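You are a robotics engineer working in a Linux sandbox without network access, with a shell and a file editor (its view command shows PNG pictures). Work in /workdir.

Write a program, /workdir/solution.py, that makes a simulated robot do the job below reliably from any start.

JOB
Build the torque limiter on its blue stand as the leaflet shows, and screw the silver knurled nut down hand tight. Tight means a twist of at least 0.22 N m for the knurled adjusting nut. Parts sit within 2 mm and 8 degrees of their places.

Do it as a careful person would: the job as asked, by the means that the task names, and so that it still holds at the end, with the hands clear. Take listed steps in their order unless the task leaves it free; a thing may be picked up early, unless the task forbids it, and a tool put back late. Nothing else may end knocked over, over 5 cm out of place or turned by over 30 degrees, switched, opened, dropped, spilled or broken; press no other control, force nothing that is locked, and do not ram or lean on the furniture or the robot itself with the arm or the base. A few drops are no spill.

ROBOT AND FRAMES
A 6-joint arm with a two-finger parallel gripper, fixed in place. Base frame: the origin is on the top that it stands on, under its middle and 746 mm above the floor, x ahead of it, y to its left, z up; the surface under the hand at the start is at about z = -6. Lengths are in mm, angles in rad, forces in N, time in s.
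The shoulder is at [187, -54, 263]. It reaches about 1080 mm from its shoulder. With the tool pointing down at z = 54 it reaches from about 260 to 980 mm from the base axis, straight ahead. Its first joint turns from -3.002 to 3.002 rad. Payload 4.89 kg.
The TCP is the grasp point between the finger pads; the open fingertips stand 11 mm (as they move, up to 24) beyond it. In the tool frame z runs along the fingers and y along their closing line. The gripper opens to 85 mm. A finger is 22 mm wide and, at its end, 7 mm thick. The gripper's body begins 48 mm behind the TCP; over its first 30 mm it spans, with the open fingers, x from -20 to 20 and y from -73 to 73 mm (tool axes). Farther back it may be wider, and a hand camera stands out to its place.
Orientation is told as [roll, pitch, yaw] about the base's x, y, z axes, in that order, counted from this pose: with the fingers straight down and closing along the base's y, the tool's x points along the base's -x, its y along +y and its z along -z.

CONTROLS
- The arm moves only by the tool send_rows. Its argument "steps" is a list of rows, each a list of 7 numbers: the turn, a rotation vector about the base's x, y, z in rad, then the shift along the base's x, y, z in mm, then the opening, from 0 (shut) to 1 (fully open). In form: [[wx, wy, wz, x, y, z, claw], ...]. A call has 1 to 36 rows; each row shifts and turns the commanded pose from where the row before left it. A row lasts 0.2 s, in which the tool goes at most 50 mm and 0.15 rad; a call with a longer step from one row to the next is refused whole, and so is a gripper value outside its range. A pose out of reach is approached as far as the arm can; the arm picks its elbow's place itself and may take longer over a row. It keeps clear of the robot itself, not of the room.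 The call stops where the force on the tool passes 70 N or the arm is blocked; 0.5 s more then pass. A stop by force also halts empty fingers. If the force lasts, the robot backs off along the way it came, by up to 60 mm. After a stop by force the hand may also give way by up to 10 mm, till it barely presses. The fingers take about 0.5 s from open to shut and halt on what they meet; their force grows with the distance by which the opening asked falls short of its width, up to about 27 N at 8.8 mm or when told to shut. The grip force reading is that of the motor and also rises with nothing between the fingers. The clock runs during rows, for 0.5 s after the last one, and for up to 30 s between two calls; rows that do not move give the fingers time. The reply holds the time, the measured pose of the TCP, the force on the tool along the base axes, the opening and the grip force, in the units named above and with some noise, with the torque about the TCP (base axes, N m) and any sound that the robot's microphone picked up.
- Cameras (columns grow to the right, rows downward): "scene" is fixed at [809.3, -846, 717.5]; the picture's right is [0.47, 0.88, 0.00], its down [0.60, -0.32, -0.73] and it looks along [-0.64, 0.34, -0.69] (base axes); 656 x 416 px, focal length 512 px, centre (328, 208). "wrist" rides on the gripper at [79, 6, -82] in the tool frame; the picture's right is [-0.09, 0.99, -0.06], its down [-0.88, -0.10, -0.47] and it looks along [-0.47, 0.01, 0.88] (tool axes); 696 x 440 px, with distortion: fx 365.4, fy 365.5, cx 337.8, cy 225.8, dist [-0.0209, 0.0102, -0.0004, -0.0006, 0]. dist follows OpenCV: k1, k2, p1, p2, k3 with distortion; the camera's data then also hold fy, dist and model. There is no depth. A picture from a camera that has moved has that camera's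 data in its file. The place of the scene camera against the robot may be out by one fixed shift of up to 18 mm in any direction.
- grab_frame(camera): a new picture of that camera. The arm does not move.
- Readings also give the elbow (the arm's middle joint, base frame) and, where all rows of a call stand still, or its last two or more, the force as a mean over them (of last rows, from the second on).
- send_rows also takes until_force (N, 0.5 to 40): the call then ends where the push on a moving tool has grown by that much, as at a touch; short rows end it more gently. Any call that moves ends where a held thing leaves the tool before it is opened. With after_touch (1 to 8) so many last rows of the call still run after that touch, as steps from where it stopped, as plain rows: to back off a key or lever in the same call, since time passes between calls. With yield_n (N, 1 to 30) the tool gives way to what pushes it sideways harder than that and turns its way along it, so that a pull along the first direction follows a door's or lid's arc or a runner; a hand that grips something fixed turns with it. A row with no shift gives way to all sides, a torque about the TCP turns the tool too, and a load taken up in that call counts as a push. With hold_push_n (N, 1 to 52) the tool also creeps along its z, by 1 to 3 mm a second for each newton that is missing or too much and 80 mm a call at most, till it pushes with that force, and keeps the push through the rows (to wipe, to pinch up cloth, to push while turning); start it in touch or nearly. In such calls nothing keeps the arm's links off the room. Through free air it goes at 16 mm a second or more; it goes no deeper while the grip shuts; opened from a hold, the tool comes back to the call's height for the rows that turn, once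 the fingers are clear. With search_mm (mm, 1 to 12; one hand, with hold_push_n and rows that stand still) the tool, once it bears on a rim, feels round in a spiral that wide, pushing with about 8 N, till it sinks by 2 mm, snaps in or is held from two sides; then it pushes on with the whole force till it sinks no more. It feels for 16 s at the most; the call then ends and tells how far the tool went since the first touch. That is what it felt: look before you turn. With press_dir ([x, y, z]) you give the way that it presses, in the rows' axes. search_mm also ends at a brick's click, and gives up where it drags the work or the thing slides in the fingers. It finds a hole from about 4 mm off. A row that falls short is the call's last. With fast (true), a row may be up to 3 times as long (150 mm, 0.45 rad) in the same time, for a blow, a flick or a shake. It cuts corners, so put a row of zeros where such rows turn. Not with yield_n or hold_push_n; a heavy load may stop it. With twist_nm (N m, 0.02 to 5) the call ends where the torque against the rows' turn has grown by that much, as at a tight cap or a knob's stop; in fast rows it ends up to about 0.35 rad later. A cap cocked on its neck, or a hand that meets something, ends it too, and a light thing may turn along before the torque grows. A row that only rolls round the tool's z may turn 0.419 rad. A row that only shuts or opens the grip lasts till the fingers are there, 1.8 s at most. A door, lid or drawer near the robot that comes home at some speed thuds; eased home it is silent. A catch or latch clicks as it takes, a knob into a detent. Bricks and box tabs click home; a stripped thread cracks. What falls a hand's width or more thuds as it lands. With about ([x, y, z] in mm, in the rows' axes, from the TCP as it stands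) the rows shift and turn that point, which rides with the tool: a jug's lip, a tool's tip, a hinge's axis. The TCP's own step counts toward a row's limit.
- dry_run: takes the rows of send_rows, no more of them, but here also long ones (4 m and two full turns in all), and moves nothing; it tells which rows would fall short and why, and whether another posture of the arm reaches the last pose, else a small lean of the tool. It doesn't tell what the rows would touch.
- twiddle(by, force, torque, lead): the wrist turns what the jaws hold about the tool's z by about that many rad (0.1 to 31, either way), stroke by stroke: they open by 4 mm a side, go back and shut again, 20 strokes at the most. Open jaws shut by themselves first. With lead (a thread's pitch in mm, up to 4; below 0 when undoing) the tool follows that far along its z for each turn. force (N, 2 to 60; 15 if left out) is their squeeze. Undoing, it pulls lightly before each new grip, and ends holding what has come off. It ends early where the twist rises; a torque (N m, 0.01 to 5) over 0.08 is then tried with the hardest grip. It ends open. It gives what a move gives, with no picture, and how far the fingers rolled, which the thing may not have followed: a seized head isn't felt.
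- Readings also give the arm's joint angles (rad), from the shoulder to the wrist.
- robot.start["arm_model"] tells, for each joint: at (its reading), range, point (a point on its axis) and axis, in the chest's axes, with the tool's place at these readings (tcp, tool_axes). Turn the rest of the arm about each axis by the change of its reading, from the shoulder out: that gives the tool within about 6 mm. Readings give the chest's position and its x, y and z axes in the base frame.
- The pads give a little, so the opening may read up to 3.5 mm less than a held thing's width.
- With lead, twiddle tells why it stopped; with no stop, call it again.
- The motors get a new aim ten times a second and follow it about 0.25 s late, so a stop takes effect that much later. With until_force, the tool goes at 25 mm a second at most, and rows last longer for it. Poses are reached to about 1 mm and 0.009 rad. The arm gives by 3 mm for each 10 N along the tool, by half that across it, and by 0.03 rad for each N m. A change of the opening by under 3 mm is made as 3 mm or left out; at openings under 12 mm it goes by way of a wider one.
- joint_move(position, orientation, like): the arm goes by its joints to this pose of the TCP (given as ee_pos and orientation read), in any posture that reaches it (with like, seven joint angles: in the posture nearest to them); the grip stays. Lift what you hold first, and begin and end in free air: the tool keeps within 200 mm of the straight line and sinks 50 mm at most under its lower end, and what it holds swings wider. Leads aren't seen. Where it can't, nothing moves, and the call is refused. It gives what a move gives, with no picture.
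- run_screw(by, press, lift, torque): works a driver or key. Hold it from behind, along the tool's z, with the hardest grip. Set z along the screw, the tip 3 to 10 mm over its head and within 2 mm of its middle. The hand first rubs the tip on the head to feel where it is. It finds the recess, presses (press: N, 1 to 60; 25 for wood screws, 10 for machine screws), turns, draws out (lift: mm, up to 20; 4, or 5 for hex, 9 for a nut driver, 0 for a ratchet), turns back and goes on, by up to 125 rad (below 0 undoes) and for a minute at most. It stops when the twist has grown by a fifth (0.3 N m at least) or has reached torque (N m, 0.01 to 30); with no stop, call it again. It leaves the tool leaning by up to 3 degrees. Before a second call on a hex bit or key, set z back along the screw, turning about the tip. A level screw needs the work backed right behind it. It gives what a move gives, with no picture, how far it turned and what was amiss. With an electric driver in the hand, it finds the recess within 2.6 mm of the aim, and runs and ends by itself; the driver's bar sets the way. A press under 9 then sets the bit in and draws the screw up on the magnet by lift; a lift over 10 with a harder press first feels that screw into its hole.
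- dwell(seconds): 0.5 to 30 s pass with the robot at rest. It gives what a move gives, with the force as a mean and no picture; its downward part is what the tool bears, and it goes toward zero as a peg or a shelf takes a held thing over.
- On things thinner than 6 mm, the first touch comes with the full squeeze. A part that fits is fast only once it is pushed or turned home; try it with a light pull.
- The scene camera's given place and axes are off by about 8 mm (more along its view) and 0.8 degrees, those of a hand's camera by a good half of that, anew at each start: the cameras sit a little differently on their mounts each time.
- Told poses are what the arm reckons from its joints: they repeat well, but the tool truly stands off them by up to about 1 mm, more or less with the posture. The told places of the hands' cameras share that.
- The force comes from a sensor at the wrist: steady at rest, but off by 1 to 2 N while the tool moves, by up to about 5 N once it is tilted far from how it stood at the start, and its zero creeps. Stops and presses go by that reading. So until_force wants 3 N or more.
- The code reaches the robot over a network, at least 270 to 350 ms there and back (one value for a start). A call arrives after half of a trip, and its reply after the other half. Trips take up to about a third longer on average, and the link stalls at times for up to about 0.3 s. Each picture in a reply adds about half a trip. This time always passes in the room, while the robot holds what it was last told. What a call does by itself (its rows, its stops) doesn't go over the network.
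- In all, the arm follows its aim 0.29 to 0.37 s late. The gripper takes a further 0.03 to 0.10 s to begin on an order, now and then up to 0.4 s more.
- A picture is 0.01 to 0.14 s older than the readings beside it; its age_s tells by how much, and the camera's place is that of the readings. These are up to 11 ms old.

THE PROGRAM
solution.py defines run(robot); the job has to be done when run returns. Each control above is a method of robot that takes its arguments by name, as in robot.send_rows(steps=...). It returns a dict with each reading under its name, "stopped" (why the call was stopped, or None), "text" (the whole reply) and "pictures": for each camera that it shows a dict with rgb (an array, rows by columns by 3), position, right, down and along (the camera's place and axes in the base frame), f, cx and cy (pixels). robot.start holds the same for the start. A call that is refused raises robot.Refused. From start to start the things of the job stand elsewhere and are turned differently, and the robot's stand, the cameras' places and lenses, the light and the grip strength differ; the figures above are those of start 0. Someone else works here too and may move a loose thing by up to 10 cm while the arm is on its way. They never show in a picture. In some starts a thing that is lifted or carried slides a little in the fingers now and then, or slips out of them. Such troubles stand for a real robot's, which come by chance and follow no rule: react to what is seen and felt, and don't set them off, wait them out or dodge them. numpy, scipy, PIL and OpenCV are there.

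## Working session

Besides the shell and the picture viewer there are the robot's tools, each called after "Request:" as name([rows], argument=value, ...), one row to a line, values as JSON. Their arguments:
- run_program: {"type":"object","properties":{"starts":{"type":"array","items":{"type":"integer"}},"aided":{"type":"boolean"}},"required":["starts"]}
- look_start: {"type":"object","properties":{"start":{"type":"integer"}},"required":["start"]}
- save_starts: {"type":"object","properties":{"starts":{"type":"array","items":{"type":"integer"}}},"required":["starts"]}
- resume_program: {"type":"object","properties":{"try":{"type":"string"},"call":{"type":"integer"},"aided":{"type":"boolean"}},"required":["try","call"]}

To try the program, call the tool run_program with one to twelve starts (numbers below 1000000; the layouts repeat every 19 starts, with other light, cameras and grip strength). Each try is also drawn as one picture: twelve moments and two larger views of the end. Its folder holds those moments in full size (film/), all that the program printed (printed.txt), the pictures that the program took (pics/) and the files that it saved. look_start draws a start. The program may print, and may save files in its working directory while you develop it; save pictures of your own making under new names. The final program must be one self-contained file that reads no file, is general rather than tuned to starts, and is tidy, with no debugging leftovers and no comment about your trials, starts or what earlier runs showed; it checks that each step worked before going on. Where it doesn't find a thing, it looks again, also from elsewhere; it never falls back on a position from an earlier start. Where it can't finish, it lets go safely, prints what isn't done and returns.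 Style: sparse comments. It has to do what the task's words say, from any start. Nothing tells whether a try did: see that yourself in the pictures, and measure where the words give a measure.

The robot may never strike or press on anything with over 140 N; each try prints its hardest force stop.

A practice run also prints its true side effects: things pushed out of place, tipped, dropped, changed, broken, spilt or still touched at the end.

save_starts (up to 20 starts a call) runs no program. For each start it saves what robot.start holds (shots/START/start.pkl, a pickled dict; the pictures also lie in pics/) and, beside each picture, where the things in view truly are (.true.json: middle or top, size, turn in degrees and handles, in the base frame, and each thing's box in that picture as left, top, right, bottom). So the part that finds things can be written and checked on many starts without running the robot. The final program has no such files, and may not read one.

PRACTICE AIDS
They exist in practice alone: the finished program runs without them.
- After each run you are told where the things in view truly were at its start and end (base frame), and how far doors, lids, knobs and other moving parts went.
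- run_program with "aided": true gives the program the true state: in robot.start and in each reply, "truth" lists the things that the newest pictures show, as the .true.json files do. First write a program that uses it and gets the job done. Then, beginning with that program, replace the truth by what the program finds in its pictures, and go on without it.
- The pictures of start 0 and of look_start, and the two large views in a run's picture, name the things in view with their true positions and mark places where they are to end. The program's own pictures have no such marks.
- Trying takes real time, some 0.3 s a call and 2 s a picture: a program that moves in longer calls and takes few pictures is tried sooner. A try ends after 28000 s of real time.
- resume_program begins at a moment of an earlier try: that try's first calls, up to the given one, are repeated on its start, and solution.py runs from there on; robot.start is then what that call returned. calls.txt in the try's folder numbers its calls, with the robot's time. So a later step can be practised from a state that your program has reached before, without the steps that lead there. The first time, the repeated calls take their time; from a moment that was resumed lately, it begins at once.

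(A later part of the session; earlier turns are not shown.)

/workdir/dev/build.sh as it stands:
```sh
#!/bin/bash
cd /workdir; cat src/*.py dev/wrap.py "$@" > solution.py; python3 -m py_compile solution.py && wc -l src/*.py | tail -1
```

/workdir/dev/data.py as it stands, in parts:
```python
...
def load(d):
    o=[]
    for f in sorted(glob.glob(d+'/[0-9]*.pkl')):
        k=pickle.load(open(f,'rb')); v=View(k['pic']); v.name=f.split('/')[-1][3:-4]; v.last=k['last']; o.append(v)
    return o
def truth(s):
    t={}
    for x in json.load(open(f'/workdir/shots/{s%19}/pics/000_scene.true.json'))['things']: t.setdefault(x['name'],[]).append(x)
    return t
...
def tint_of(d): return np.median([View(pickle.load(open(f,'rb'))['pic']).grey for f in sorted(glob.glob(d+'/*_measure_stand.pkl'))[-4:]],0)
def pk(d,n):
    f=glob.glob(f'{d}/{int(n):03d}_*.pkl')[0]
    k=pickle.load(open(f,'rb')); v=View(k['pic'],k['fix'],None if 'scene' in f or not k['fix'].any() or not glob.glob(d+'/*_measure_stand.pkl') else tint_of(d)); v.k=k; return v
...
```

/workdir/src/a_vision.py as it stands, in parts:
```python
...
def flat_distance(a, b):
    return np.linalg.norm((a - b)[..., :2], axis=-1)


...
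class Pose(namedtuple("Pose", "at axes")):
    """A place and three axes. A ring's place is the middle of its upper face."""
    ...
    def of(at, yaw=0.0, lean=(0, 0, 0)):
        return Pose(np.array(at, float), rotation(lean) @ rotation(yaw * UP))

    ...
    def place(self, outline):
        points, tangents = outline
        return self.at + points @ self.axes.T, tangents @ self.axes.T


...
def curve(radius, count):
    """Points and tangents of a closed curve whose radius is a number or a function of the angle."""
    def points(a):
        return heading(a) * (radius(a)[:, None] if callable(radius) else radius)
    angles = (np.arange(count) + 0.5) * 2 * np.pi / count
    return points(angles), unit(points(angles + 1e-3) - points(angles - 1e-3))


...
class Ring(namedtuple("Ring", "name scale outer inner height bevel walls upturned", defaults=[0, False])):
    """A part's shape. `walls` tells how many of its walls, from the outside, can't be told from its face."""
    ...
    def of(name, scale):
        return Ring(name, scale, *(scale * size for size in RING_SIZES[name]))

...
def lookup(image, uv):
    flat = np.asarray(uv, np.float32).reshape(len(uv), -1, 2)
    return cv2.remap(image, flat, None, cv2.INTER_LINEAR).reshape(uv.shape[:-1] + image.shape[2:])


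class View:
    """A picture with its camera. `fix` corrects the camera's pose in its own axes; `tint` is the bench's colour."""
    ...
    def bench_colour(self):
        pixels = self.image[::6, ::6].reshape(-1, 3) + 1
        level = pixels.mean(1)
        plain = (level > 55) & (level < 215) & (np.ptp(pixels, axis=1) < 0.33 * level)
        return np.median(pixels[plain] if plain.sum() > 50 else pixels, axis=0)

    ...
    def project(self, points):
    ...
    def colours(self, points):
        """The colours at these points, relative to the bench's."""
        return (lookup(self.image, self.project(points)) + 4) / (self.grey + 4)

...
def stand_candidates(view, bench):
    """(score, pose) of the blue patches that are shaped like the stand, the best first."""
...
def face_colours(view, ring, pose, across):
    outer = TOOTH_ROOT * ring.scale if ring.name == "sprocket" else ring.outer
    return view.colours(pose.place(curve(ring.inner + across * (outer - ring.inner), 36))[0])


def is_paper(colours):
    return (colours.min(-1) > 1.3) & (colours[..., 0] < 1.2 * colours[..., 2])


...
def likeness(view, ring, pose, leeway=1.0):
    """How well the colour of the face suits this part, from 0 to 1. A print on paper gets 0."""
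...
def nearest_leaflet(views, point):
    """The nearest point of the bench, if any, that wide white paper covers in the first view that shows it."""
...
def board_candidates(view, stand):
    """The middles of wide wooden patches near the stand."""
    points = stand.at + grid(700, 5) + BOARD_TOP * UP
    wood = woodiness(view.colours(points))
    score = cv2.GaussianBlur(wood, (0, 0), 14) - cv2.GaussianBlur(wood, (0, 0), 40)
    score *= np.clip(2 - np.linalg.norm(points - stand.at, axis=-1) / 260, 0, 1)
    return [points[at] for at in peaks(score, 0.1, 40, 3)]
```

```bash
cd /workdir && cat src/b_hand.py && cat dev/data.py dev/wrap.py dev/s.sh && cat dev/t29.py | head -50
```

```text
# ---------------------------------------------------------------- the hand

class Setback(Exception):
    """A step went wrong and may be tried again."""


class Trouble(Exception):
    """A step can't be done."""


def tip_length(opening):
    """How far the fingertips stand beyond the TCP."""
    return np.interp(opening, [0, 15, 31, 44.5, 52.3, 60.5, 70.6, 85], [24, 24.2, 23.5, 21.9, 20.6, 18.9, 16.3, 11])


def bearing(point):
    """The hand's yaw that keeps its camera on the robot's side of this point."""
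    return np.arctan2(point[1], point[0] - 60)


def reachable(pose):
    """The pose, drawn in or out as far as the arm's reach demands."""
    x, y, z = pose.at + 242 * pose.normal - [60, 0, 263]
    radius, longest = np.hypot(x, y), np.hypot(np.sqrt(812 ** 2 - z * z) + 100, 127)
    return pose.moved((np.clip(radius, 235, longest) - radius) * unit(np.array([x, y, 0])))


def raised(pose, height):
    return reachable(pose.moved(max(height - pose.at[2], 0) * UP))


class Hand:
    """The gripper. In its pose z points away from the fingers, they close along y, the camera is at -x."""

    def __init__(self, robot):
        self.robot = robot
        self.reading = robot.start
        self.aim = self.pose
        self.opening = 85.0
        self.fix, self.tint = np.zeros(6), None
        self.mount = self.pose.inverse().then(self.look().told)

    @property
    def pose(self):
        axes = Rotation.from_euler("xyz", self.reading["orientation"]).as_matrix()
        return Pose(np.array(self.reading["ee_pos"], float), axes)

    @property
    def tips(self):
        return self.pose.at - tip_length(self.reading["opening"]) * self.pose.normal

    def look(self, camera="wrist"):
        picture = self.robot.grab_frame(camera=camera)["pictures"][camera]
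        return View(picture, self.fix, self.tint) if camera == "wrist" else View(picture)

    def own_view(self, view):
        """The same picture with its camera in the hand's axes."""
        own = copy(view)
        own.told = self.mount
        own.correct(self.fix)
        return own

    def send(self, steps, **limits):
        rows = [[*map(float, step), float(np.clip(self.opening / 85, 0, 1))] for step in steps]
        for i in range(0, len(rows), 36):
            self.reading = self.robot.send_rows(steps=rows[i:i + 36], **limits)
            if self.reading["stopped"]:
                break
        stopped = self.reading["stopped"]
        if stopped and (not limits or "left the tool" in stopped):
            self.aim = self.pose
            raise Setback(stopped)
        return stopped

    def follow(self, path, rest=0, **limits):
        """Runs through the poses, one a row. Tells whether a limit stopped it."""
        path = [self.aim, *path]
        steps = [np.r_[turn_between(a, b), b.at - a.at] for a, b in zip(path, path[1:])]
        stopped = self.send(steps + [np.zeros(6)] * rest, **limits)
        pose, self.aim = self.pose, path[-1]
        if stopped:
            way = unit(path[-1].at - path[0].at)
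            nearest = min(path, key=lambda p: np.linalg.norm(np.r_[p.at - pose.at, 50 * turn_between(p, pose)]))
            self.aim = nearest.moved((pose.at - nearest.at) @ way * way)
        miss, twist = pose.at - self.aim.at, turn_between(self.aim, pose)
        if np.linalg.norm(miss) > 4 or np.linalg.norm(twist) > 0.04:
            self.aim = pose
        elif not limits:
            self.aim = self.aim.moved(0.3 * miss, 0.3 * twist)
        return bool(stopped)

    def move(self, goal, step=35.0, rest=0, **limits):
        """Goes straight to a pose, at step mm a row, without winding up the wrist."""
        start = self.aim
        yaw, end_yaw = (bearing(p.at) + wrap(p.yaw - bearing(p.at)) for p in (start, goal))
        shift, turn, tilt = goal.at - start.at, end_yaw - yaw, goal.lean - start.lean
        count = int(max(np.linalg.norm(shift) / step, (abs(turn) + np.linalg.norm(tilt)) / 0.14)) + 1
        shares = np.arange(1, count + 1) / count
        return self.follow([Pose.of(start.at + k * shift, yaw + k * turn, start.lean + k * tilt) for k in shares],
                           rest, **limits)

    def travel(self, goal, height):
        """Goes to a pose by way of this height at least, in an arc round the robot."""
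        start, end = raised(self.aim, height), raised(goal, height)
        if start.at[2] > self.aim.at[2] + 2:
            self.move(start)
        if abs(bearing(end.at) - bearing(start.at)) > 1.2:
            angle = (bearing(start.at) + bearing(end.at)) / 2
            self.move(Pose.of(500 * heading(angle) + end.at[2] * UP, angle))
        if end.at[2] > goal.at[2] + 2:
            self.move(end)
        self.move(reachable(goal), rest=1)

    def unfold(self, toward):
        """Takes the posture with the longest reach, if need be, high up on the way to a free place."""
        joints, yaw = self.reading["joint angles"], float(bearing(toward))
        if joints[5] < 0 or abs(wrap(joints[0] - bearing(self.pose.at))) > 1:
            place = 470 * heading(yaw) + [60, 0, 420]
            self.travel(Pose.of(place, self.aim.yaw), place[2])
            self.reading = self.robot.joint_move(position=place.tolist(), orientation=[0.0, 0.0, yaw],
                                                 like=[yaw - 0.27, 0.0, 0.0, 1.65, 1.65, 1.57, -0.27])
            self.aim = self.pose

    def venture(self, goal, height):
        """Feels its way to a pose that may not be free, by way of this height. Tells whether it got there."""
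        way = [raised(self.aim, height), raised(goal, height), reachable(goal)]
        self.move(way[0])
        for before, pose in zip(way, way[1:]):
            if self.move(pose, until_force=10):
                self.move(before)
                return False
        return True

    def settle(self, goal):
        """Takes out the small sideways error that a move leaves."""
        for _ in range(4):
            miss = (goal.at - self.pose.at) * [1, 1, 0]
            if np.linalg.norm(miss) < 0.4:
                return
            self.move(self.aim.moved(0.7 * miss), until_force=20)
        if flat_distance(goal.at, self.pose.at) > 3:
            raise Setback("the hand didn't get to its place")

    def approach(self, goal):
        """Goes to a pose along the fingers, feeling its way. Tells how far short of it something stopped them."""
        near = goal.moved(min((self.aim.at - goal.at) @ goal.normal, 22) * goal.normal)
        if not self.move(near, 5, until_force=8):
            self.settle(near)
            self.move(self.aim.moved((goal.at - self.pose.at) @ goal.normal * goal.normal), 2, until_force=5)
        return (self.pose.at - goal.at) @ goal.normal

    def wriggle(self, axis, rise, step, sway, **limits):
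        """Goes up or down while twisting to and fro about an upright axis, so that a close fit doesn't jam."""
        count = 4 * int(abs(rise) / step / 4 + 1)
        offset = Pose(self.aim.at - axis, self.aim.axes)
        return self.follow([Pose.of(axis + rise * k / count * UP, sway * np.sin(k * np.pi / 4)).then(offset)
                            for k in range(1, count + 1)], **limits)

    def feel(self, lowest):
        """The height of what lies under the fingertips, read while they press on it; `lowest` if there is nothing."""
        if self.move(self.aim.moved((lowest - self.tips[2]) * UP), 0.9, until_force=5):
            self.move(self.aim.moved(-2.5 * UP), 1.0, rest=2, until_force=30)
        return self.tips[2]

    def grip(self, opening):
        self.opening = min(opening, 85)
        self.send([np.zeros(6)] * 3)
        return self.reading["opening"]

    def twiddle(self, **arguments):
        self.reading = self.robot.twiddle(**arguments)
        self.aim, self.opening = self.pose, self.reading["opening"]
        return self.reading["stopped"] or ""
import glob, pickle, json, sys, time
for _f in sorted(glob.glob('/workdir/src/*.py')): exec(compile(open(_f).read(), _f, 'exec'))
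np.set_printoptions(precision=2,suppress=True,linewidth=200)
def load(d):
    o=[]
    for f in sorted(glob.glob(d+'/[0-9]*.pkl')):
        k=pickle.load(open(f,'rb')); v=View(k['pic']); v.name=f.split('/')[-1][3:-4]; v.last=k['last']; o.append(v)
    return o
def truth(s):
    t={}
    for x in json.load(open(f'/workdir/shots/{s%19}/pics/000_scene.true.json'))['things']: t.setdefault(x['name'],[]).append(x)
    return t
def hand_of(r): return Pose(np.array(r['ee_pos'],float), Rotation.from_euler('xyz', r['orientation']).as_matrix())
NAMES={'lining':'friction lining','bush':'bronze centre bush','sprocket':'plate sprocket','plate':'pressure plate','nut':'knurled adjusting nut'}
SETS=(0,1,2,4,6,10,13,14,16,17)
import re
import functools
@functools.lru_cache(None)
def tint_of(d): return np.median([View(pickle.load(open(f,'rb'))['pic']).grey for f in sorted(glob.glob(d+'/*_measure_stand.pkl'))[-4:]],0)
def pk(d,n):
    f=glob.glob(f'{d}/{int(n):03d}_*.pkl')[0]
    k=pickle.load(open(f,'rb')); v=View(k['pic'],k['fix'],None if 'scene' in f or not k['fix'].any() or not glob.glob(d+'/*_measure_stand.pkl') else tint_of(d)); v.k=k; return v
def nums(t): return [float(x) for x in re.findall(r'-?\d+\.?\d*',t)]


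# ======== dev logging
import pickle, time, traceback, functools
np.set_printoptions(precision=2, suppress=True, linewidth=220)
_LOG = open('log.txt', 'w'); _S = dict(n=0, job=None, calls=0, ctx='')
def log(*a): print(*a, file=_LOG, flush=True)
def fm(x):
    if isinstance(x, Ring): return x.name
    if isinstance(x, Pose): return 'P(%s y%.1f l%s)' % (x.at.round(1), np.degrees(x.yaw), np.degrees(x.lean[:2]).round(1))
    if isinstance(x, View): return 'V%s' % getattr(x, 'num', '')
    if isinstance(x, (tuple, list)): return '[' + ', '.join(map(fm, x[:6])) + ']'
    if isinstance(x, (float, np.floating)): return '%.2f' % x
    if isinstance(x, (Job, Hand)) or callable(x): return ''
    return str(x)
def traced(f, name, enter=False):
    @functools.wraps(f)
    def g(*a, **k):
        if enter:
            log('>', name, *[fm(x) for x in a], '#%d' % _S['calls']); old = _S['ctx']; _S['ctx'] = name + ''.join(x.name for x in a if isinstance(x, Ring))
        try: r = f(*a, **k)
        except (Setback, Trouble) as e:
            log('!', name, repr(e)); raise
        finally:
            if enter: _S['ctx'] = old
        if name in ('put_on', 'press_on'): log('< rel', name, '%.1f' % (r - a[0].on_hub(a[2])[2] - a[1].height))
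        if name == 'follow_stand': log('< rel stand %.2f' % r[0], (r[1].at - a[1].at)[:2].round(1), '%.1f' % np.degrees(wrap(r[1].yaw - a[1].yaw)))
        if r is not None or not enter: log('<', name, *([] if enter else [fm(x) for x in a[:2]]), '=', fm(r))
        return r
    return g
for _n in [n for n in vars(Job) if callable(vars(Job)[n]) and n not in ('__init__', 'on_hub', 'size', 'viewpoint', 'crowding', 'check_hold', 'look_from', 'holds', 'stand_guesses', 'grasp_on_shaft')]: setattr(Job, _n, traced(getattr(Job, _n), _n, True))
for _n in ('fit_lying_ring', 'fit_flat_ring', 'fit_leaning_ring', 'fit_held_ring', 'calibrate', 'stand_candidates', 'nearest_leaflet', 'follow_stand'): globals()[_n] = traced(globals()[_n], _n)
class Spy:
    def __init__(s, r): s.r = r; s.start = r.start; s.Refused = r.Refused
    def __getattr__(s, n):
        def f(**k):
            if 'HOOK' in globals(): HOOK(s.r, n, k)
            r = getattr(s.r, n)(**k); _S['calls'] += 1
            if n == 'grab_frame': _S['pic'] = r['pictures'][k['camera']]; _S['truth'] = r.get('truth')
            elif 'ee_pos' in r:
                d = np.sum(k['steps'], 0)[3:6].round(1) if 'steps' in k else ''
                log('     .', _S['calls'], n[:4], d, *['%s%.3g' % (a[0], b) for a, b in k.items() if not isinstance(b, list)], 't', r['t'], r['ee_pos'], r['orientation'], 'F', r['ft_force'], r['wrist_torque'], 'o', r['opening'], (r['stopped'] or '').replace('stopped in ', '').replace('the force on the tool', 'F')[:38], r.get('fingers rolled', ''), *[l for l in r['text'].split('\n') if 'sound' in l or 'heard' in l])
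            return r
        return f
_look = Hand.look
def look(self, camera='wrist'):
    v = _look(self, camera); v.num = _S['n']; _S['n'] += 1; j = _S['job']
    pickle.dump(dict(pic=_S['pic'], truth=_S['truth'], last={k: x for k, x in self.reading.items() if k != 'pictures'}, fix=self.fix if camera == 'wrist' else np.zeros(6), mount=tuple(getattr(self, 'mount', ())), stand=tuple(getattr(j, 'stand', ())), scale=getattr(j, 'scale', 1)), open('%03d_%s.pkl' % (v.num, _S['ctx'] if camera == 'wrist' else 'scene'), 'wb'))
    return v
Hand.look = look
_init = Job.__init__
def init(self, robot): _S['job'] = self; _init(self, robot)
Job.__init__ = init
_run = run
def run(robot):
    t0 = time.time()
    try: _run(Spy(robot))
    except Exception: log(traceback.format_exc()); print(traceback.format_exc()[-600:])
    log('real time', time.time() - t0)
python3 /workdir/dev/sum.py "$@" | sed 's/S\[[^]]*\]//g; s/"it isn.t between the fingers")/X/g; s/"something is in the fingers. way")/WAY/g; s/"the hand didn.t get to its place")/REACH/g; s/the held thing left the tool/LEFT/g; s/!!//g' | sed "s, GRIP_ON_SHAFT, G,g; s,TAKE_OFF,OFF,g" | cut -c1-900
__name__='x'; exec(open('/workdir/dev/t27.py').read())
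import collections
CS={2:(869,-598),3:(-10,1004),5:(1071,-106),6:(774,-818),7:(276,273),8:(812,-622),9:(212,1030),14:(1054,83),15:(254,270),17:(1096,78)}
for f in glob.glob('/workdir/shots/*/pics/*.true.json'):
    for t in json.load(open(f))['things']:
        if t['name']=='coupling stand': CS[int(f.split('/')[3])%19]=t['centre'][:2]
R=collections.defaultdict(collections.Counter)
for d in glob.glob('/workdir/shots/*'):
    s=int(d.split('/')[-1]); st=truth(s)['limiter stand'][0]
    j=Job.__new__(Job); j.scene=View(pickle.load(open(d+'/start.pkl','rb'))['pictures']['scene']); j.scale=st['size'][2]/80
    j.stand=Pose.of([*st['centre'][:2],st['foot_top_z'][0]],np.radians(st['yaw']))
    j.boards=board_candidates(j.scene,j.stand)
    sp=j.turning_spot(); p=sp.then(Pose.of(10*UP,0,(0,1.05,0))).then(Pose.of(18*UP)); pts=p.at+HULL@p.axes.T; w=p.at+242*p.normal
    cs=np.r_[CS.get(s%19,(0,0)),0]
    R[s%19]['dir%.0f leaf%.0f coup%.0f reach%.0f r%.0f'%(np.degrees(wrap(sp.yaw-bearing(sp.at))),-95-behind(s%19,w),flat_distance(np.linspace(p.at,w,20),cs).min(),flat_distance(reachable(p).at,p.at),np.hypot(w[0]-60,w[1]))]+=1
for k in sorted(R): print(k,dict(R[k]))
```

View /workdir/runs/036_start220/pics/175_wrist.png

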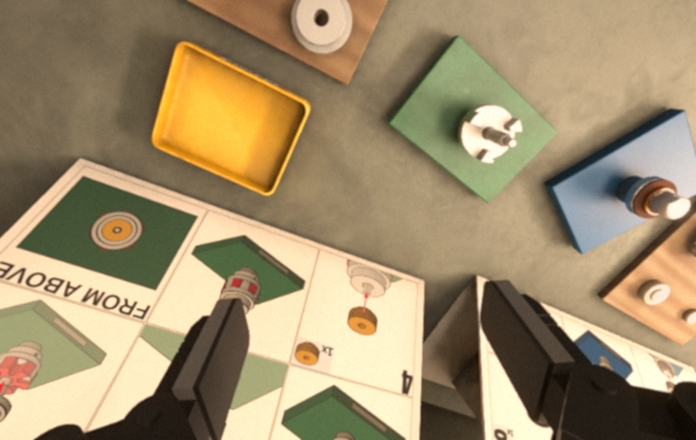

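```bash
cd /workdir && cp solution.py final_v1.py && dev/build.sh
```

```text
 1203 total
```

Request:
run_program(starts=[220])

```text
start 220: the program ran to its end; ended at 694 s after 220 calls; force stops 0; side effects: none; picture: runs/037_start220/film.png
truly, at the start (base frame, mm): limiter stand middle [571.0, -236.0, 35.0], turned 67.0 degrees; friction lining middle [719.0, -135.0, 21.0], turned 16.0 degrees; bronze centre bush middle [808.0, -131.0, 22.0], turned 0.0 degrees; plate sprocket middle [721.0, -222.0, 22.0], turned 172.0 degrees; friction lining middle [724.0, -315.0, 21.0], turned 156.0 degrees; pressure plate middle [811.0, -220.0, 22.0], turned 19.0 degrees; knurled adjusting nut middle [909.0, -219.0, 3.0], turned 101.0 degrees; coupling leaflet middle [259.0, -571.0, 130.0], turned -174.0 degrees; scrap tray middle [161.0, -412.0, 8.0], turned -174.0 degrees; upper coupling hub middle [193.0, -285.0, 26.0], turned -174.0 degrees; coupling stand middle [374.0, -281.0, 44.0], turned 176.0 degrees; parts board middle [144.0, -248.0, 5.0], turned -174.0 degrees; new spider middle [184.0, -202.0, 15.0], turned -174.0 degrees; cracked spider middle [90.0, -204.0, 15.0], turned -174.0 degrees
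truly, at the end (base frame, mm): limiter stand middle [571.0, -236.0, 35.0], turned 67.0 degrees; friction lining middle [719.0, -136.0, 21.0], turned 16.0 degrees; bronze centre bush middle [571.0, -236.0, 52.0], turned -14.0 degrees; plate sprocket middle [721.0, -223.0, 22.0], turned 171.0 degrees; friction lining middle [571.0, -236.0, 47.0], turned 159.0 degrees; pressure plate middle [811.0, -221.0, 22.0], turned 14.0 degrees; knurled adjusting nut middle [909.0, -219.0, 3.0], turned 101.0 degrees; parts board middle [766.0, -222.0, 9.0], turned -178.0 degrees; limiter leaflet middle [731.0, -494.0, 130.0], turned -173.0 degrees; coupling stand middle [374.0, -281.0, 44.0], turned 176.0 degrees
The bush has to be taken again: something is in the fingers' way
Not finished: the sprocket wasn't found. Still to be fitted: sprocket, lining, plate, nut.
```

```bash
cd /workdir && cp final_v1.py solution.py && ls runs/037_start220/*.pkl | xargs -n1 basename | tr '\n' ' '; grep -v '^     \.' runs/037_start220/log.txt | grep -E '^(>|!|<) (add|find|inspect|pick|fit_lying|close_on|calibrate)' | cut -c1-210 | head -70; cat dev/mont.py
```

```text
000_.pkl 001_scene.pkl 002_scene.pkl 003_spot_stand.pkl 004_measure_stand.pkl 005_measure_stand.pkl 006_measure_stand.pkl 007_measure_stand.pkl 008_findlining.pkl 009_findlining.pkl 010_inspectlining.pkl 011_inspectlining.pkl 012_check_stand.pkl 013_carrylining.pkl 014_findbush.pkl 015_findbush.pkl 016_inspectbush.pkl 017_inspectbush.pkl 018_findbush.pkl 019_findbush.pkl 020_inspectbush.pkl 021_inspectbush.pkl 022_findbush.pkl 023_findbush.pkl 024_inspectbush.pkl 025_inspectbush.pkl 026_check_stand.pkl 027_carrybush.pkl 028_findsprocket.pkl 029_findsprocket.pkl 030_findsprocket.pkl 031_findsprocket.pkl 032_findsprocket.pkl 033_findsprocket.pkl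 034_inspectsprocket.pkl 035_inspectsprocket.pkl 036_findsprocket.pkl 037_findsprocket.pkl 038_findsprocket.pkl 039_findsprocket.pkl 040_inspectsprocket.pkl 041_inspectsprocket.pkl 042_findsprocket.pkl 043_findsprocket.pkl 044_findsprocket.pkl 045_findsprocket.pkl 046_findsprocket.pkl 047_findsprocket.pkl 048_inspectsprocket.pkl 049_inspectsprocket.pkl 050_findsprocket.pkl 051_findsprocket.pkl 052_findsprocket.pkl 053_findsprocket.pkl 054_findsprocket.pkl 055_findsprocket.pkl 056_inspectsprocket.pkl 057_inspectsprocket.pkl 058_findsprocket.pkl 059_findsprocket.pkl 060_findsprocket.pkl 061_findsprocket.pkl 062_findsprocket.pkl 063_findsprocket.pkl 064_findsprocket.pkl 065_findsprocket.pkl < calibrate [V3, V4, V5, V6, V7] [P([ 575.3 -233.2  -12.1] y67.6 l[0. 0.]), P([ 576.  -233.   -12.3] y67.6 l[0. 0.]), P([ 566.6 -231.1  -12.2] y67.8 l[0. 0.]), P([ 576.3 -233.5  -11.4] y67.6 l[0. 0.]), P([ 571.
> add  lining 50.00 #22
> pick  lining #22
> find  lining #22
> inspect  lining P([ 724.4 -313.9   23.3] y3.9 l[0. 0.]) True [V8, V9] 0 #27
< fit_lying_ring [V10, V11] lining = [0.91, P([ 724.2 -315.5   23.3] y-1.2 l[0. 0.])]
< inspect = [P([ 724.2 -315.5   23.3] y-1.2 l[0. 0.]), False, [V10, V11], [ 860.37 -533.87   -4.63]]
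< find = [P([ 724.2 -315.5   23.3] y-1.2 l[0. 0.]), False, [V10, V11], [ 860.37 -533.87   -4.63]]
> close_on  lining P([ 724.2 -315.5   38.8] y-25.4 l[0. 0.]) #34
< pick = P([ -0.3   0.  -15.3] y24.1 l[ 0.  -0.1])
> add  bush 54.00 #57
> pick  bush #57
> find  bush #57
> inspect  bush P([ 721.1 -311.1   25. ] y0.7 l[0. 0.]) False [V14, V15] 0 #62
< fit_lying_ring [V16, V17] bush = [0.25, P([ 729.8 -315.     1.1] y-0.0 l[0. 0.])]
> inspect  bush P([  96.9 -555.8   13.1] y0.0 l[0. 0.]) False [V14, V15] 0 #69
> inspect  bush P([ 720.9 -222.5   25. ] y4.4 l[0. 0.]) False [V18, V19] 0 #77
< fit_lying_ring [V20, V21] bush = [0.70, P([ 720.  -222.    27.6] y-1.3 l[-11.1 -10. ])]
< inspect = [P([ 720.  -222.    27.6] y-1.3 l[-11.1 -10. ]), False, [V20, V21], [ 944.87 -454.55   -4.63]]
< find = [P([ 720.  -222.    27.6] y-1.3 l[-11.1 -10. ]), False, [V20, V21], [ 944.87 -454.55   -4.63]]
> close_on  bush P([ 718.7 -220.5   45.6] y-28.6 l[-5.5 -5. ]) #86
! close_on Setback("something is in the fingers' way")
! pick Setback("something is in the fingers' way")
> pick  bush #89
> find  bush #89
> inspect  bush P([ 814.2 -129.1   13.1] y-3.9 l[0. 0.]) False [V22, V23] 0 #94
< fit_lying_ring [V24, V25] bush = [0.83, P([ 807.8 -131.1   25. ] y0.0 l[0. 0.])]
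< inspect = [P([ 807.8 -131.1   25. ] y0.0 l[0. 0.]), False, [V24, V25], None]
< find = [P([ 807.8 -131.1   25. ] y0.0 l[0. 0.]), False, [V24, V25], None]
> close_on  bush P([ 807.8 -131.1   43.1] y-9.9 l[0. 0.]) #103
< pick = P([ -0.4  -0.  -17.9] y10.2 l[0. 0.])
> add  sprocket 54.00 #130
> pick  sprocket #130
> find  sprocket #130
> inspect  sprocket P([ 720.6 -223.7   25.2] y-8.2 l[0. 0.]) True [V32, V33] 0 #143
< fit_lying_ring [V34, V35] sprocket = [0.00, P([ 720.4 -222.9   25.2] y-8.2 l[0. 0.])]
> inspect  sprocket P([ 720.8 -222.7   25.2] y-8.3 l[0. 0.]) True [V38, V39] 1.00 #157
< fit_lying_ring [V40, V41] sprocket = [0.00, P([ 720.7 -223.1   25.2] y-8.2 l[0. 0.])]
> inspect  sprocket P([ 720.  -222.    25.2] y-8.2 l[0. 0.]) True [V46, V47] -1.00 #176
< fit_lying_ring [V48, V49] sprocket = [0.00, P([ 720.5 -222.8   25.2] y-8.3 l[0. 0.])]
> inspect  sprocket P([ 720.9 -222.2   25.2] y-8.1 l[0. 0.]) True [V54, V55] 2.60 #194
< fit_lying_ring [V56, V57] sprocket = [0.00, P([ 720.7 -223.1   25.2] y-8.2 l[0. 0.])]
! find Trouble("the sprocket wasn't found")
! pick Trouble("the sprocket wasn't found")
! add Trouble("the sprocket wasn't found")
import sys, pickle, cv2, numpy as np
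# usage: mont.py out cols scale crop(x0,y0,x1,y1|-) files...
out,cols,sc,crop=sys.argv[1],int(sys.argv[2]),float(sys.argv[3]),sys.argv[4]
ims=[]
for f in sys.argv[5:]:
    a=pickle.load(open(f,'rb'))['pic']['rgb'][:,:,::-1] if f.endswith('pkl') else cv2.imread(f)
    if crop!='-':
        x0,y0,x1,y1=map(int,crop.split(',')); a=a[y0:y1,x0:x1]
    a=cv2.resize(a,None,fx=sc,fy=sc,interpolation=cv2.INTER_CUBIC if sc>1 else cv2.INTER_AREA)
    if ims: a=cv2.resize(a,ims[0].shape[1::-1])
    p=f.split('/'); cv2.putText(a,(p[1][4:]+' ' if len(p)>2 else '')+p[-1][:-4],(3,13),0,.45,(0,255,255),1); ims.append(a)
while len(ims)%cols: ims.append(ims[0]*0)
cv2.imwrite(out,np.vstack([np.hstack(ims[i:i+cols]) for i in range(0,len(ims),cols)]))
```

```bash
cd /workdir && d=runs/037_start220; python3 dev/mont.py dev/m.png 3 0.62 - $d/001_*.pkl $d/005_*.pkl $d/018_*.pkl $d/020_*.pkl $d/032_*.pkl $d/034_*.pkl $d/035_*.pkl $d/040_*.pkl $d/056_*.pkl
cat > dev/t30.py <<'E'
exec(open('/workdir/dev/data.py').read())
d='runs/037_start220'
print('tint',tint_of(d))
for n in (4,5,6,7): print(n, pk(d,n).bench_colour())
for n in (32,33,34,35,38,39,40,41,48,49,56,57):
    v=pk(d,n); ring=Ring.of('sprocket',v.k['scale']); p=Pose.of([720.6,-223,25.2],np.radians(-8.2))
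    c=np.median(face_colours(v,ring,p,.55),0); around=v.colours(p.place(curve(ring.outer+10,36))[0])
    print(n,'grey',v.grey,'own',v.bench_colour(),'face',c,'paper %.2f'%is_paper(around).mean(),np.median(around,0),likeness(v,ring,p))
v=pk(d,1); st=Pose(*pk(d,34).k['stand']); print(st.at,board_candidates(v,st), v.grey)
E
python3 dev/t30.py
```

```text
tint [117.79 132.9  125.83]
4 [131.91 150.91 147.95]
5 [130.96 152.11 157.07]
6 [104.62 114.89 103.72]
7 [86.4  87.51 93.99]
32 grey [135.46 152.84 144.71] own [195.49 203.64 153.41] face [1.72 1.35 1.19] paper 0.00 [1.51 0.97 0.69] 0
33 grey [135.46 152.84 144.71] own [182.32 186.22 157.22] face [1.86 1.63 1.6 ] paper 0.00 [1.63 1.05 0.76] True
34 grey [111.9  126.26 119.54] own [125.58 116.72 112.63] face [1.88 1.46 1.25] paper 0.00 [1.78 1.14 0.82] 0
35 grey [123.54 139.38 131.97] own [156.78 139.38 120.04] face [1.97 1.61 1.58] paper 0.00 [1.66 1.07 0.78] 0
38 grey [119.7  135.05 127.87] own [120.34 135.05 142.53] face [2.09 1.86 1.88] paper 0.00 [1.77 1.16 0.85] True
39 grey [128.14 144.58 136.89] own [124.62 144.58 140.96] face [1.96 1.62 1.59] paper 0.00 [1.75 1.14 0.85] 0
40 grey [135.46 152.84 144.71] own [181.12 161.88 138.09] face [1.85 1.59 1.55] paper 0.00 [1.63 1.06 0.76] True
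41 grey [135.46 152.84 144.71] own [191.97 188.02 148.6 ] face [1.62 1.27 1.12] paper 0.00 [1.36 0.87 0.62] 0
48 grey [111.9  126.26 119.54] own [114.81 108.69 102.62] face [1.97 1.53 1.33] paper 0.00 [2.01 1.29 0.91] 0
49 grey [111.9  126.26 119.54] own [110.22 107.12 103.24] face [2.13 1.74 1.64] paper 0.00 [1.91 1.23 0.89] 0
56 grey [111.9  126.26 119.54] own [108.68 104.13  97.58] face [2.2  1.78 1.65] paper 0.00 [1.9  1.21 0.88] 0
57 grey [111.9  126.26 119.54] own [140.93 123.54 115.39] face [2.02 1.61 1.44] paper 0.00 [1.94 1.24 0.88] 0
[ 570.72 -235.71   -4.63] [array([ 215.72, -400.71,    7.37]), array([ 775.72, -205.71,    7.37])] [108.31 111.56  93.37]
```

View /workdir/dev/m.png

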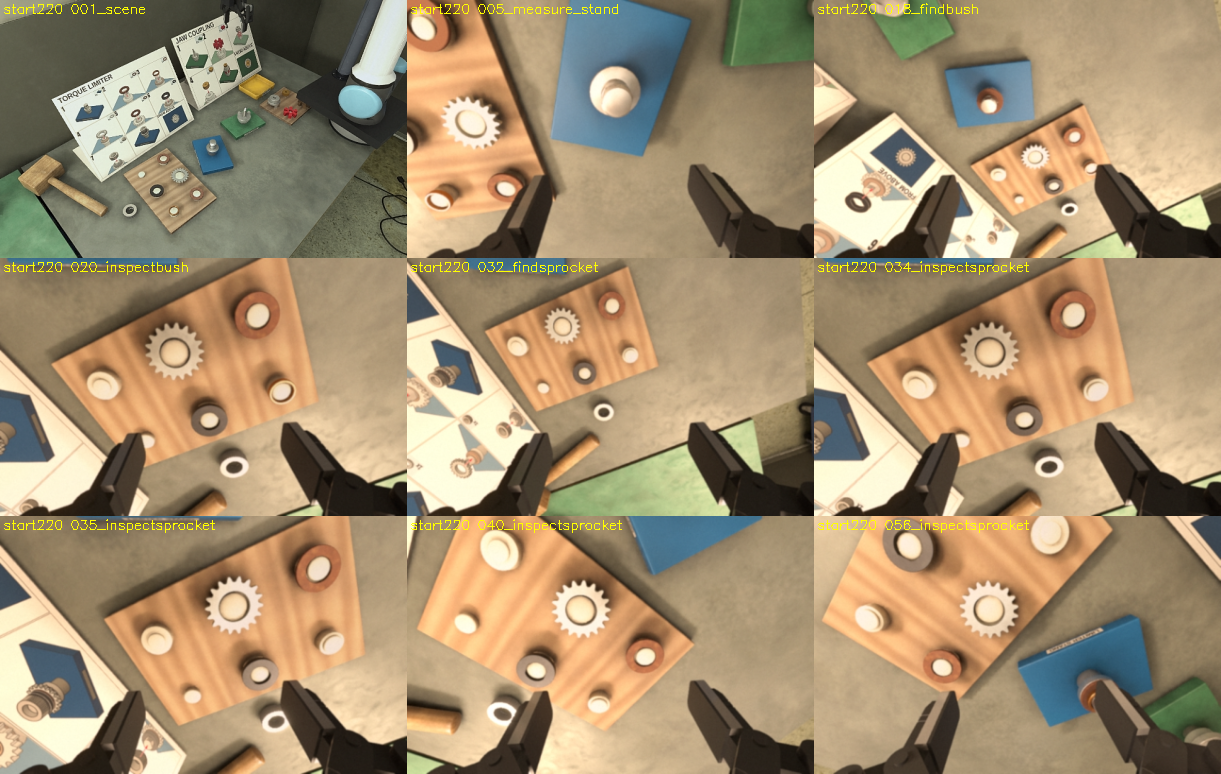

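```bash
cd /workdir && cat > dev/t31.py <<'E'
exec(open('/workdir/dev/data.py').read())
import os
def old(img):
    pixels = img[::6, ::6].reshape(-1, 3) + 1
    level = pixels.mean(1)
    plain = (level > 55) & (level < 215) & (np.ptp(pixels, axis=1) < 0.33 * level)
    return np.median(pixels[plain] if plain.sum() > 50 else pixels, axis=0), plain.mean()
D={}
for d in sorted(glob.glob('runs/*_start*')):
    s=int(d.split('start')[1])
    if int(d[5:8])<8: continue
    w=sorted(glob.glob(d+'/pics/*_wrist.png')); sc=sorted(glob.glob(d+'/pics/*_scene.png'))
    if len(w)<10 or not sc or not w[0].endswith('000_wrist.png'): continue
    D[s]=(d,[cv2.GaussianBlur(cv2.imread(f)[:,:,::-1].astype(np.float32),(0,0),.7)[::6,::6].copy() for f in [sc[0]]+w[2:7]])
pickle.dump(D,open('dev/tints.pkl','wb'))
rows=[]
for s,(d,ims) in D.items():
    o=[old(np.repeat(np.repeat(i,6,0),6,1)) for i in ims]
    t=np.median([x[0] for x in o[1:]],0)
    rows.append((np.ptp(t)/t.mean(),s,t,np.array([x[1] for x in o]),o[0][0],np.ptp(o[0][0])/o[0][0].mean()))
rows.sort(key=lambda r:r[3][1:].mean())
print(len(rows))
for r in rows[:12]: print(r[1],'sat %.2f'%r[0],r[2].round(),r[3],'scene',r[4].round())
print('sat wrist',np.percentile([r[0] for r in rows],[10,50,90,97,100]),'scene',np.percentile([r[5] for r in rows],[10,50,90,97,100]))
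rows.sort(key=lambda r:r[3][0])
for r in rows[:6]: print(r[1],'scene',r[4].round(),r[3][0])
print(len(glob.glob('shots/*')))
E
python3 dev/t31.py
```

```text
123
220 sat 0.14 [131. 151. 148.] [0.69 0.08 0.08 0.03 0.12 0.06] scene [109. 112.  94.]
108 sat 0.29 [104.  94.  78.] [0.57 0.53 0.52 0.45 0.48 0.48] scene [112. 102.  90.]
148 sat 0.18 [120. 119. 100.] [0.71 0.59 0.58 0.51 0.5  0.59] scene [116. 120.  97.]
205 sat 0.14 [116. 121. 105.] [0.67 0.65 0.58 0.47 0.47 0.6 ] scene [112. 112.  97.]
184 sat 0.18 [136. 121. 114.] [0.72 0.59 0.6  0.49 0.52 0.57] scene [95. 95. 89.]
146 sat 0.08 [121. 114. 112.] [0.55 0.56 0.59 0.51 0.49 0.62] scene [119. 113.  99.]
110 sat 0.13 [104.  98.  91.] [0.59 0.7  0.62 0.42 0.49 0.59] scene [135. 122. 114.]
225 sat 0.21 [126. 122. 102.] [0.39 0.6  0.63 0.47 0.61 0.52] scene [153. 153. 116.]
167 sat 0.16 [133. 120. 113.] [0.48 0.62 0.59 0.53 0.5  0.6 ] scene [148. 142. 123.]
186 sat 0.09 [124. 128. 117.] [0.69 0.65 0.63 0.48 0.55 0.57] scene [113. 108. 109.]
224 sat 0.19 [135. 130. 111.] [0.72 0.72 0.61 0.49 0.49 0.6 ] scene [127. 128. 113.]
165 sat 0.06 [94. 91. 97.] [0.61 0.69 0.63 0.51 0.53 0.56] scene [103.  99.  93.]
sat wrist [0.04 0.12 0.22 0.25 0.3 ] scene [0.05 0.13 0.2  0.24 0.31]
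10 scene [161. 149. 144.] 0.057272727272727274
219 scene [141. 124. 104.] 0.18766233766233767
226 scene [120. 109.  87.] 0.287012987012987
225 scene [153. 153. 116.] 0.3881818181818182
12 scene [130. 128. 107.] 0.41025974025974027
171 scene [130. 124. 101.] 0.43103896103896105
99
```

```bash
cd /workdir && cat > dev/t32.py <<'E'
exec(open('/workdir/dev/data.py').read())
D=pickle.load(open('dev/tints.pkl','rb'))
def old(img):
    pixels = img.reshape(-1, 3) + 1
    level = pixels.mean(1)
    plain = (level > 55) & (level < 215) & (np.ptp(pixels, axis=1) < 0.33 * level)
    return np.median(pixels[plain] if plain.sum() > 50 else pixels, axis=0)
def new(img, spreads=(0.55,0.25)):
    pixels = img.reshape(-1, 3) + 1
    level, grey = pixels.mean(1), np.ones(3)
    for spread in spreads:
        plain = (level > 55) & (level < 215) & (np.ptp(np.log(pixels / grey), axis=1) < spread)
        grey = np.median(pixels[plain] if plain.sum() > 50 else pixels, axis=0)
    return grey
def hue(c): return np.log(np.array([c[0]/c[1],c[2]/c[1]]))
W=[];S=[]
for s,(d,ims) in D.items():
    a,b=(np.median([f(i) for i in ims[1:]],0) for f in (old,new))
    W.append((np.abs(hue(a)-hue(b)).max(),s,a.round(),b.round(),b[1]/a[1]))
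    a,b=old(ims[0]),new(ims[0])
    # true bench colour round the stand in the scene picture
    f=sorted(glob.glob(d+'/pics/*_scene.png'))[0]; j=json.load(open(f[:-4]+'.json'))
    S.append((np.abs(hue(a)-hue(b)).max(),s,a.round(),b.round(),b[1]/a[1]))
for n,X in (('wrist',W),('scene',S)):
    X.sort(key=lambda r:-r[0]); print(n,np.percentile([r[0] for r in X],[50,90,97]),'level',np.percentile([r[4] for r in X],[0,3,50,97,100]))
    for r in X[:6]: print('  %.3f'%r[0],*r[1:4])
E
python3 dev/t32.py; python3 dev/mont.py dev/m.png 3 0.65 - $(for s in 10 219 226 225 12 171; do ls runs/*_start$s/pics/000_scene.png | tail -1; done)
```

```text
wrist [0.   0.01 0.02] level [0.97 0.99 1.   1.   1.04]
  0.266 220 [131. 151. 148.] [166. 146. 113.]
  0.039 175 [120. 112.  95.] [123. 111.  93.]
  0.034 111 [ 83. 100.  94.] [81. 99. 96.]
  0.023 182 [128. 115. 101.] [131. 115. 100.]
  0.020 18 [138. 129. 106.] [138. 129. 104.]
  0.019 167 [133. 120. 113.] [135. 120. 115.]
scene [0.01 0.03 0.07] level [0.65 0.9  1.   1.02 1.17]
  0.190 10 [161. 149. 144.] [126.  97.  83.]
  0.092 226 [120. 109.  87.] [132. 128.  93.]
  0.087 225 [153. 153. 116.] [133. 145. 105.]
  0.078 12 [130. 128. 107.] [121. 110.  90.]
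  0.067 209 [125. 121. 107.] [118. 113.  93.]
  0.045 108 [112. 102.  90.] [108.  95.  84.]
```

View /workdir/dev/m.png

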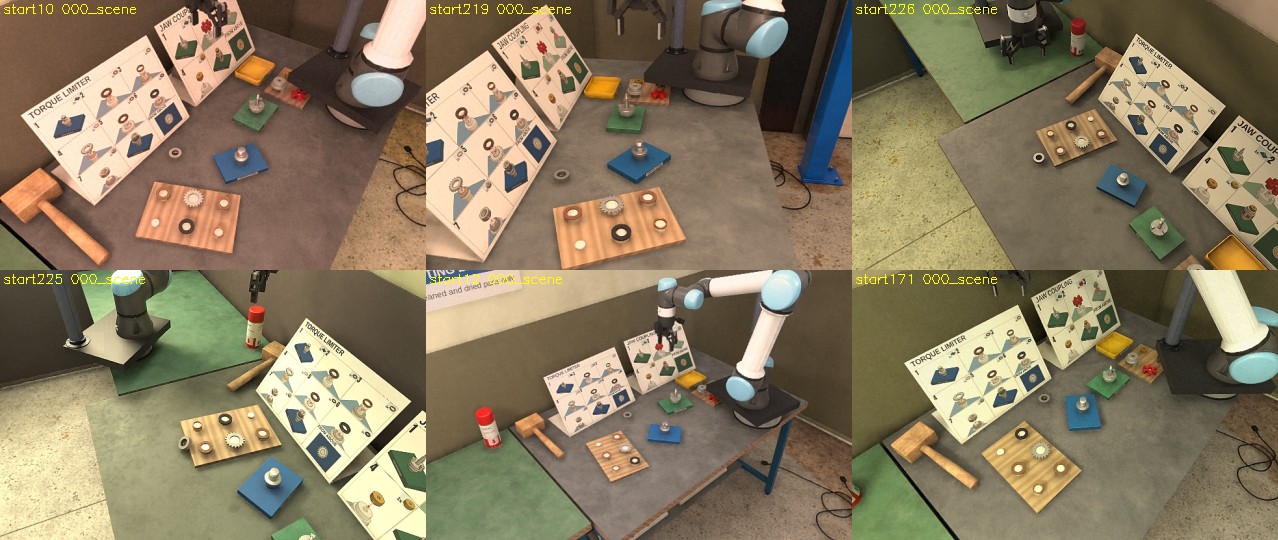

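```bash
cd /workdir && cat > dev/t33.py <<'E'
exec(open('/workdir/dev/data.py').read())
from multiprocessing import Pool
cv2.setNumThreads(1)
D=pickle.load(open('dev/tints.pkl','rb'))
def new(img, spreads):
    pixels = img[::6,::6].reshape(-1, 3) + 1
    level, grey = pixels.mean(1), np.ones(3)
    for spread in spreads:
        plain = (level > 55) & (level < 215) & (np.ptp(np.log(pixels / grey), axis=1) < spread)
        grey = np.median(pixels[plain] if plain.sum() > 50 else pixels, axis=0)
    return grey
F={s:d+'/pics/000_scene.png' for s,(d,_) in D.items()}
for d in glob.glob('shots/*'): F[int(d[6:])]=d+'/pics/000_scene.png'
def hue(c): return np.log(np.array([c[0]/c[1],c[2]/c[1]]))
VAR=[None,(0.55,0.25),(0.65,0.25),(0.65,0.25,0.15),(9,0.25)]
def one(s):
    f=F[s]; j=json.load(open(f[:-4]+'.json')); j['rgb']=cv2.imread(f)[:,:,::-1]; v=View(j)
    T=truth(s); st=T['limiter stand'][0]; stand=Pose.of([*st['centre'][:2],st['foot_top_z'][0]])
    bd=min((np.array(b['centre']) for b in T['parts board']),key=lambda c:flat_distance(c,np.array(T['plate sprocket'][0]['centre'])))
    ref=np.median(lookup(v.image,v.project(stand.place(curve(115,60))[0])),0)
    o=[]
    for sp in VAR:
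        if sp: v.grey=new(v.image,sp)
        c=stand_candidates(v,-5); b=board_candidates(v,stand)
        o.append((np.abs(hue(v.grey)-hue(ref)).max(), c[0][0]*(flat_distance(c[0][1].at,stand.at)<50) if c else 0, ([i for i,p in enumerate(b) if flat_distance(p,bd)<110]+[9])[0], nearest_leaflet([v],stand.at) is not None))
    return s,np.array(o,float)
if __name__=='__main__':
    R=dict(Pool(4).map(one,list(F))); A=np.array(list(R.values())); K=np.array(list(R))
    print(len(K))
    for i,sp in enumerate(VAR):
        print(sp,'hue err',np.percentile(A[:,i,0],[50,90,100]),'stand',np.percentile(A[:,i,1],[0,2,10,50]),K[A[:,i,1]<.6],'board not first',[(int(k),int(a)) for k,a in zip(K,A[:,i,2]) if a],'leaf',A[:,i,3].sum())
E
nproc; time python3 dev/t33.py
```

```text
2multiprocessing.pool.RemoteTraceback: 
"""
Traceback (most recent call last):
  File "/workdir/dev/t33.py", line 19, in one
    bd=min((np.array(b['centre']) for b in T['parts board']),key=lambda c:flat_distance(c,np.array(T['plate sprocket'][0]['centre'])))
                                           ~^^^^^^^^^^^^^^^
KeyError: 'parts board'
"""

The above exception was the direct cause of the following exception:

Traceback (most recent call last):
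  File "/workdir/dev/t33.py", line 28, in <module>
    R=dict(Pool(4).map(one,list(F))); A=np.array(list(R.values())); K=np.array(list(R))
           ~~~~~~~~~~~^^^^^^^^^^^^^
KeyError: 'parts board'

real	1m25.102s
user	2m30.389s
sys	0m14.471s
```

```bash
cd /workdir && python3 - <<'E'
s=open('dev/t33.py').read()
s=s.replace("bd=min((np.array(b['centre']) for b in T['parts board']),key=lambda c:flat_distance(c,np.array(T['plate sprocket'][0]['centre'])))","bd=np.mean([x['centre'] for n in ('lining','bush','sprocket','plate') for x in T.get(NAMES[n],[])] or [[0,0,0]],0)")
open('dev/t33.py','w').write(s)
E
time python3 dev/t33.py
```

```text
209
None hue err [0.03 0.08 0.18] stand [0.   0.62 0.67 0.82] [184 209  32] board not first [(215, 9), (220, 1), (3030, 9)] leaf 195.0
(0.55, 0.25) hue err [0.03 0.07 0.13] stand [0.   0.62 0.67 0.82] [184 209  32] board not first [(220, 9), (3030, 9)] leaf 198.0
(0.65, 0.25) hue err [0.03 0.07 0.13] stand [0.   0.62 0.67 0.82] [209  32] board not first [(220, 9), (3030, 9)] leaf 198.0
(0.65, 0.25, 0.15) hue err [0.03 0.07 0.13] stand [0.   0.62 0.67 0.81] [209  32] board not first [(220, 9), (3030, 9)] leaf 192.0
(9, 0.25) hue err [0.03 0.07 0.13] stand [0.   0.62 0.67 0.81] [209  32] board not first [(220, 9), (3030, 9)] leaf 197.0
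real	4m18.287s
user	7m39.371s
sys	0m47.495s
```

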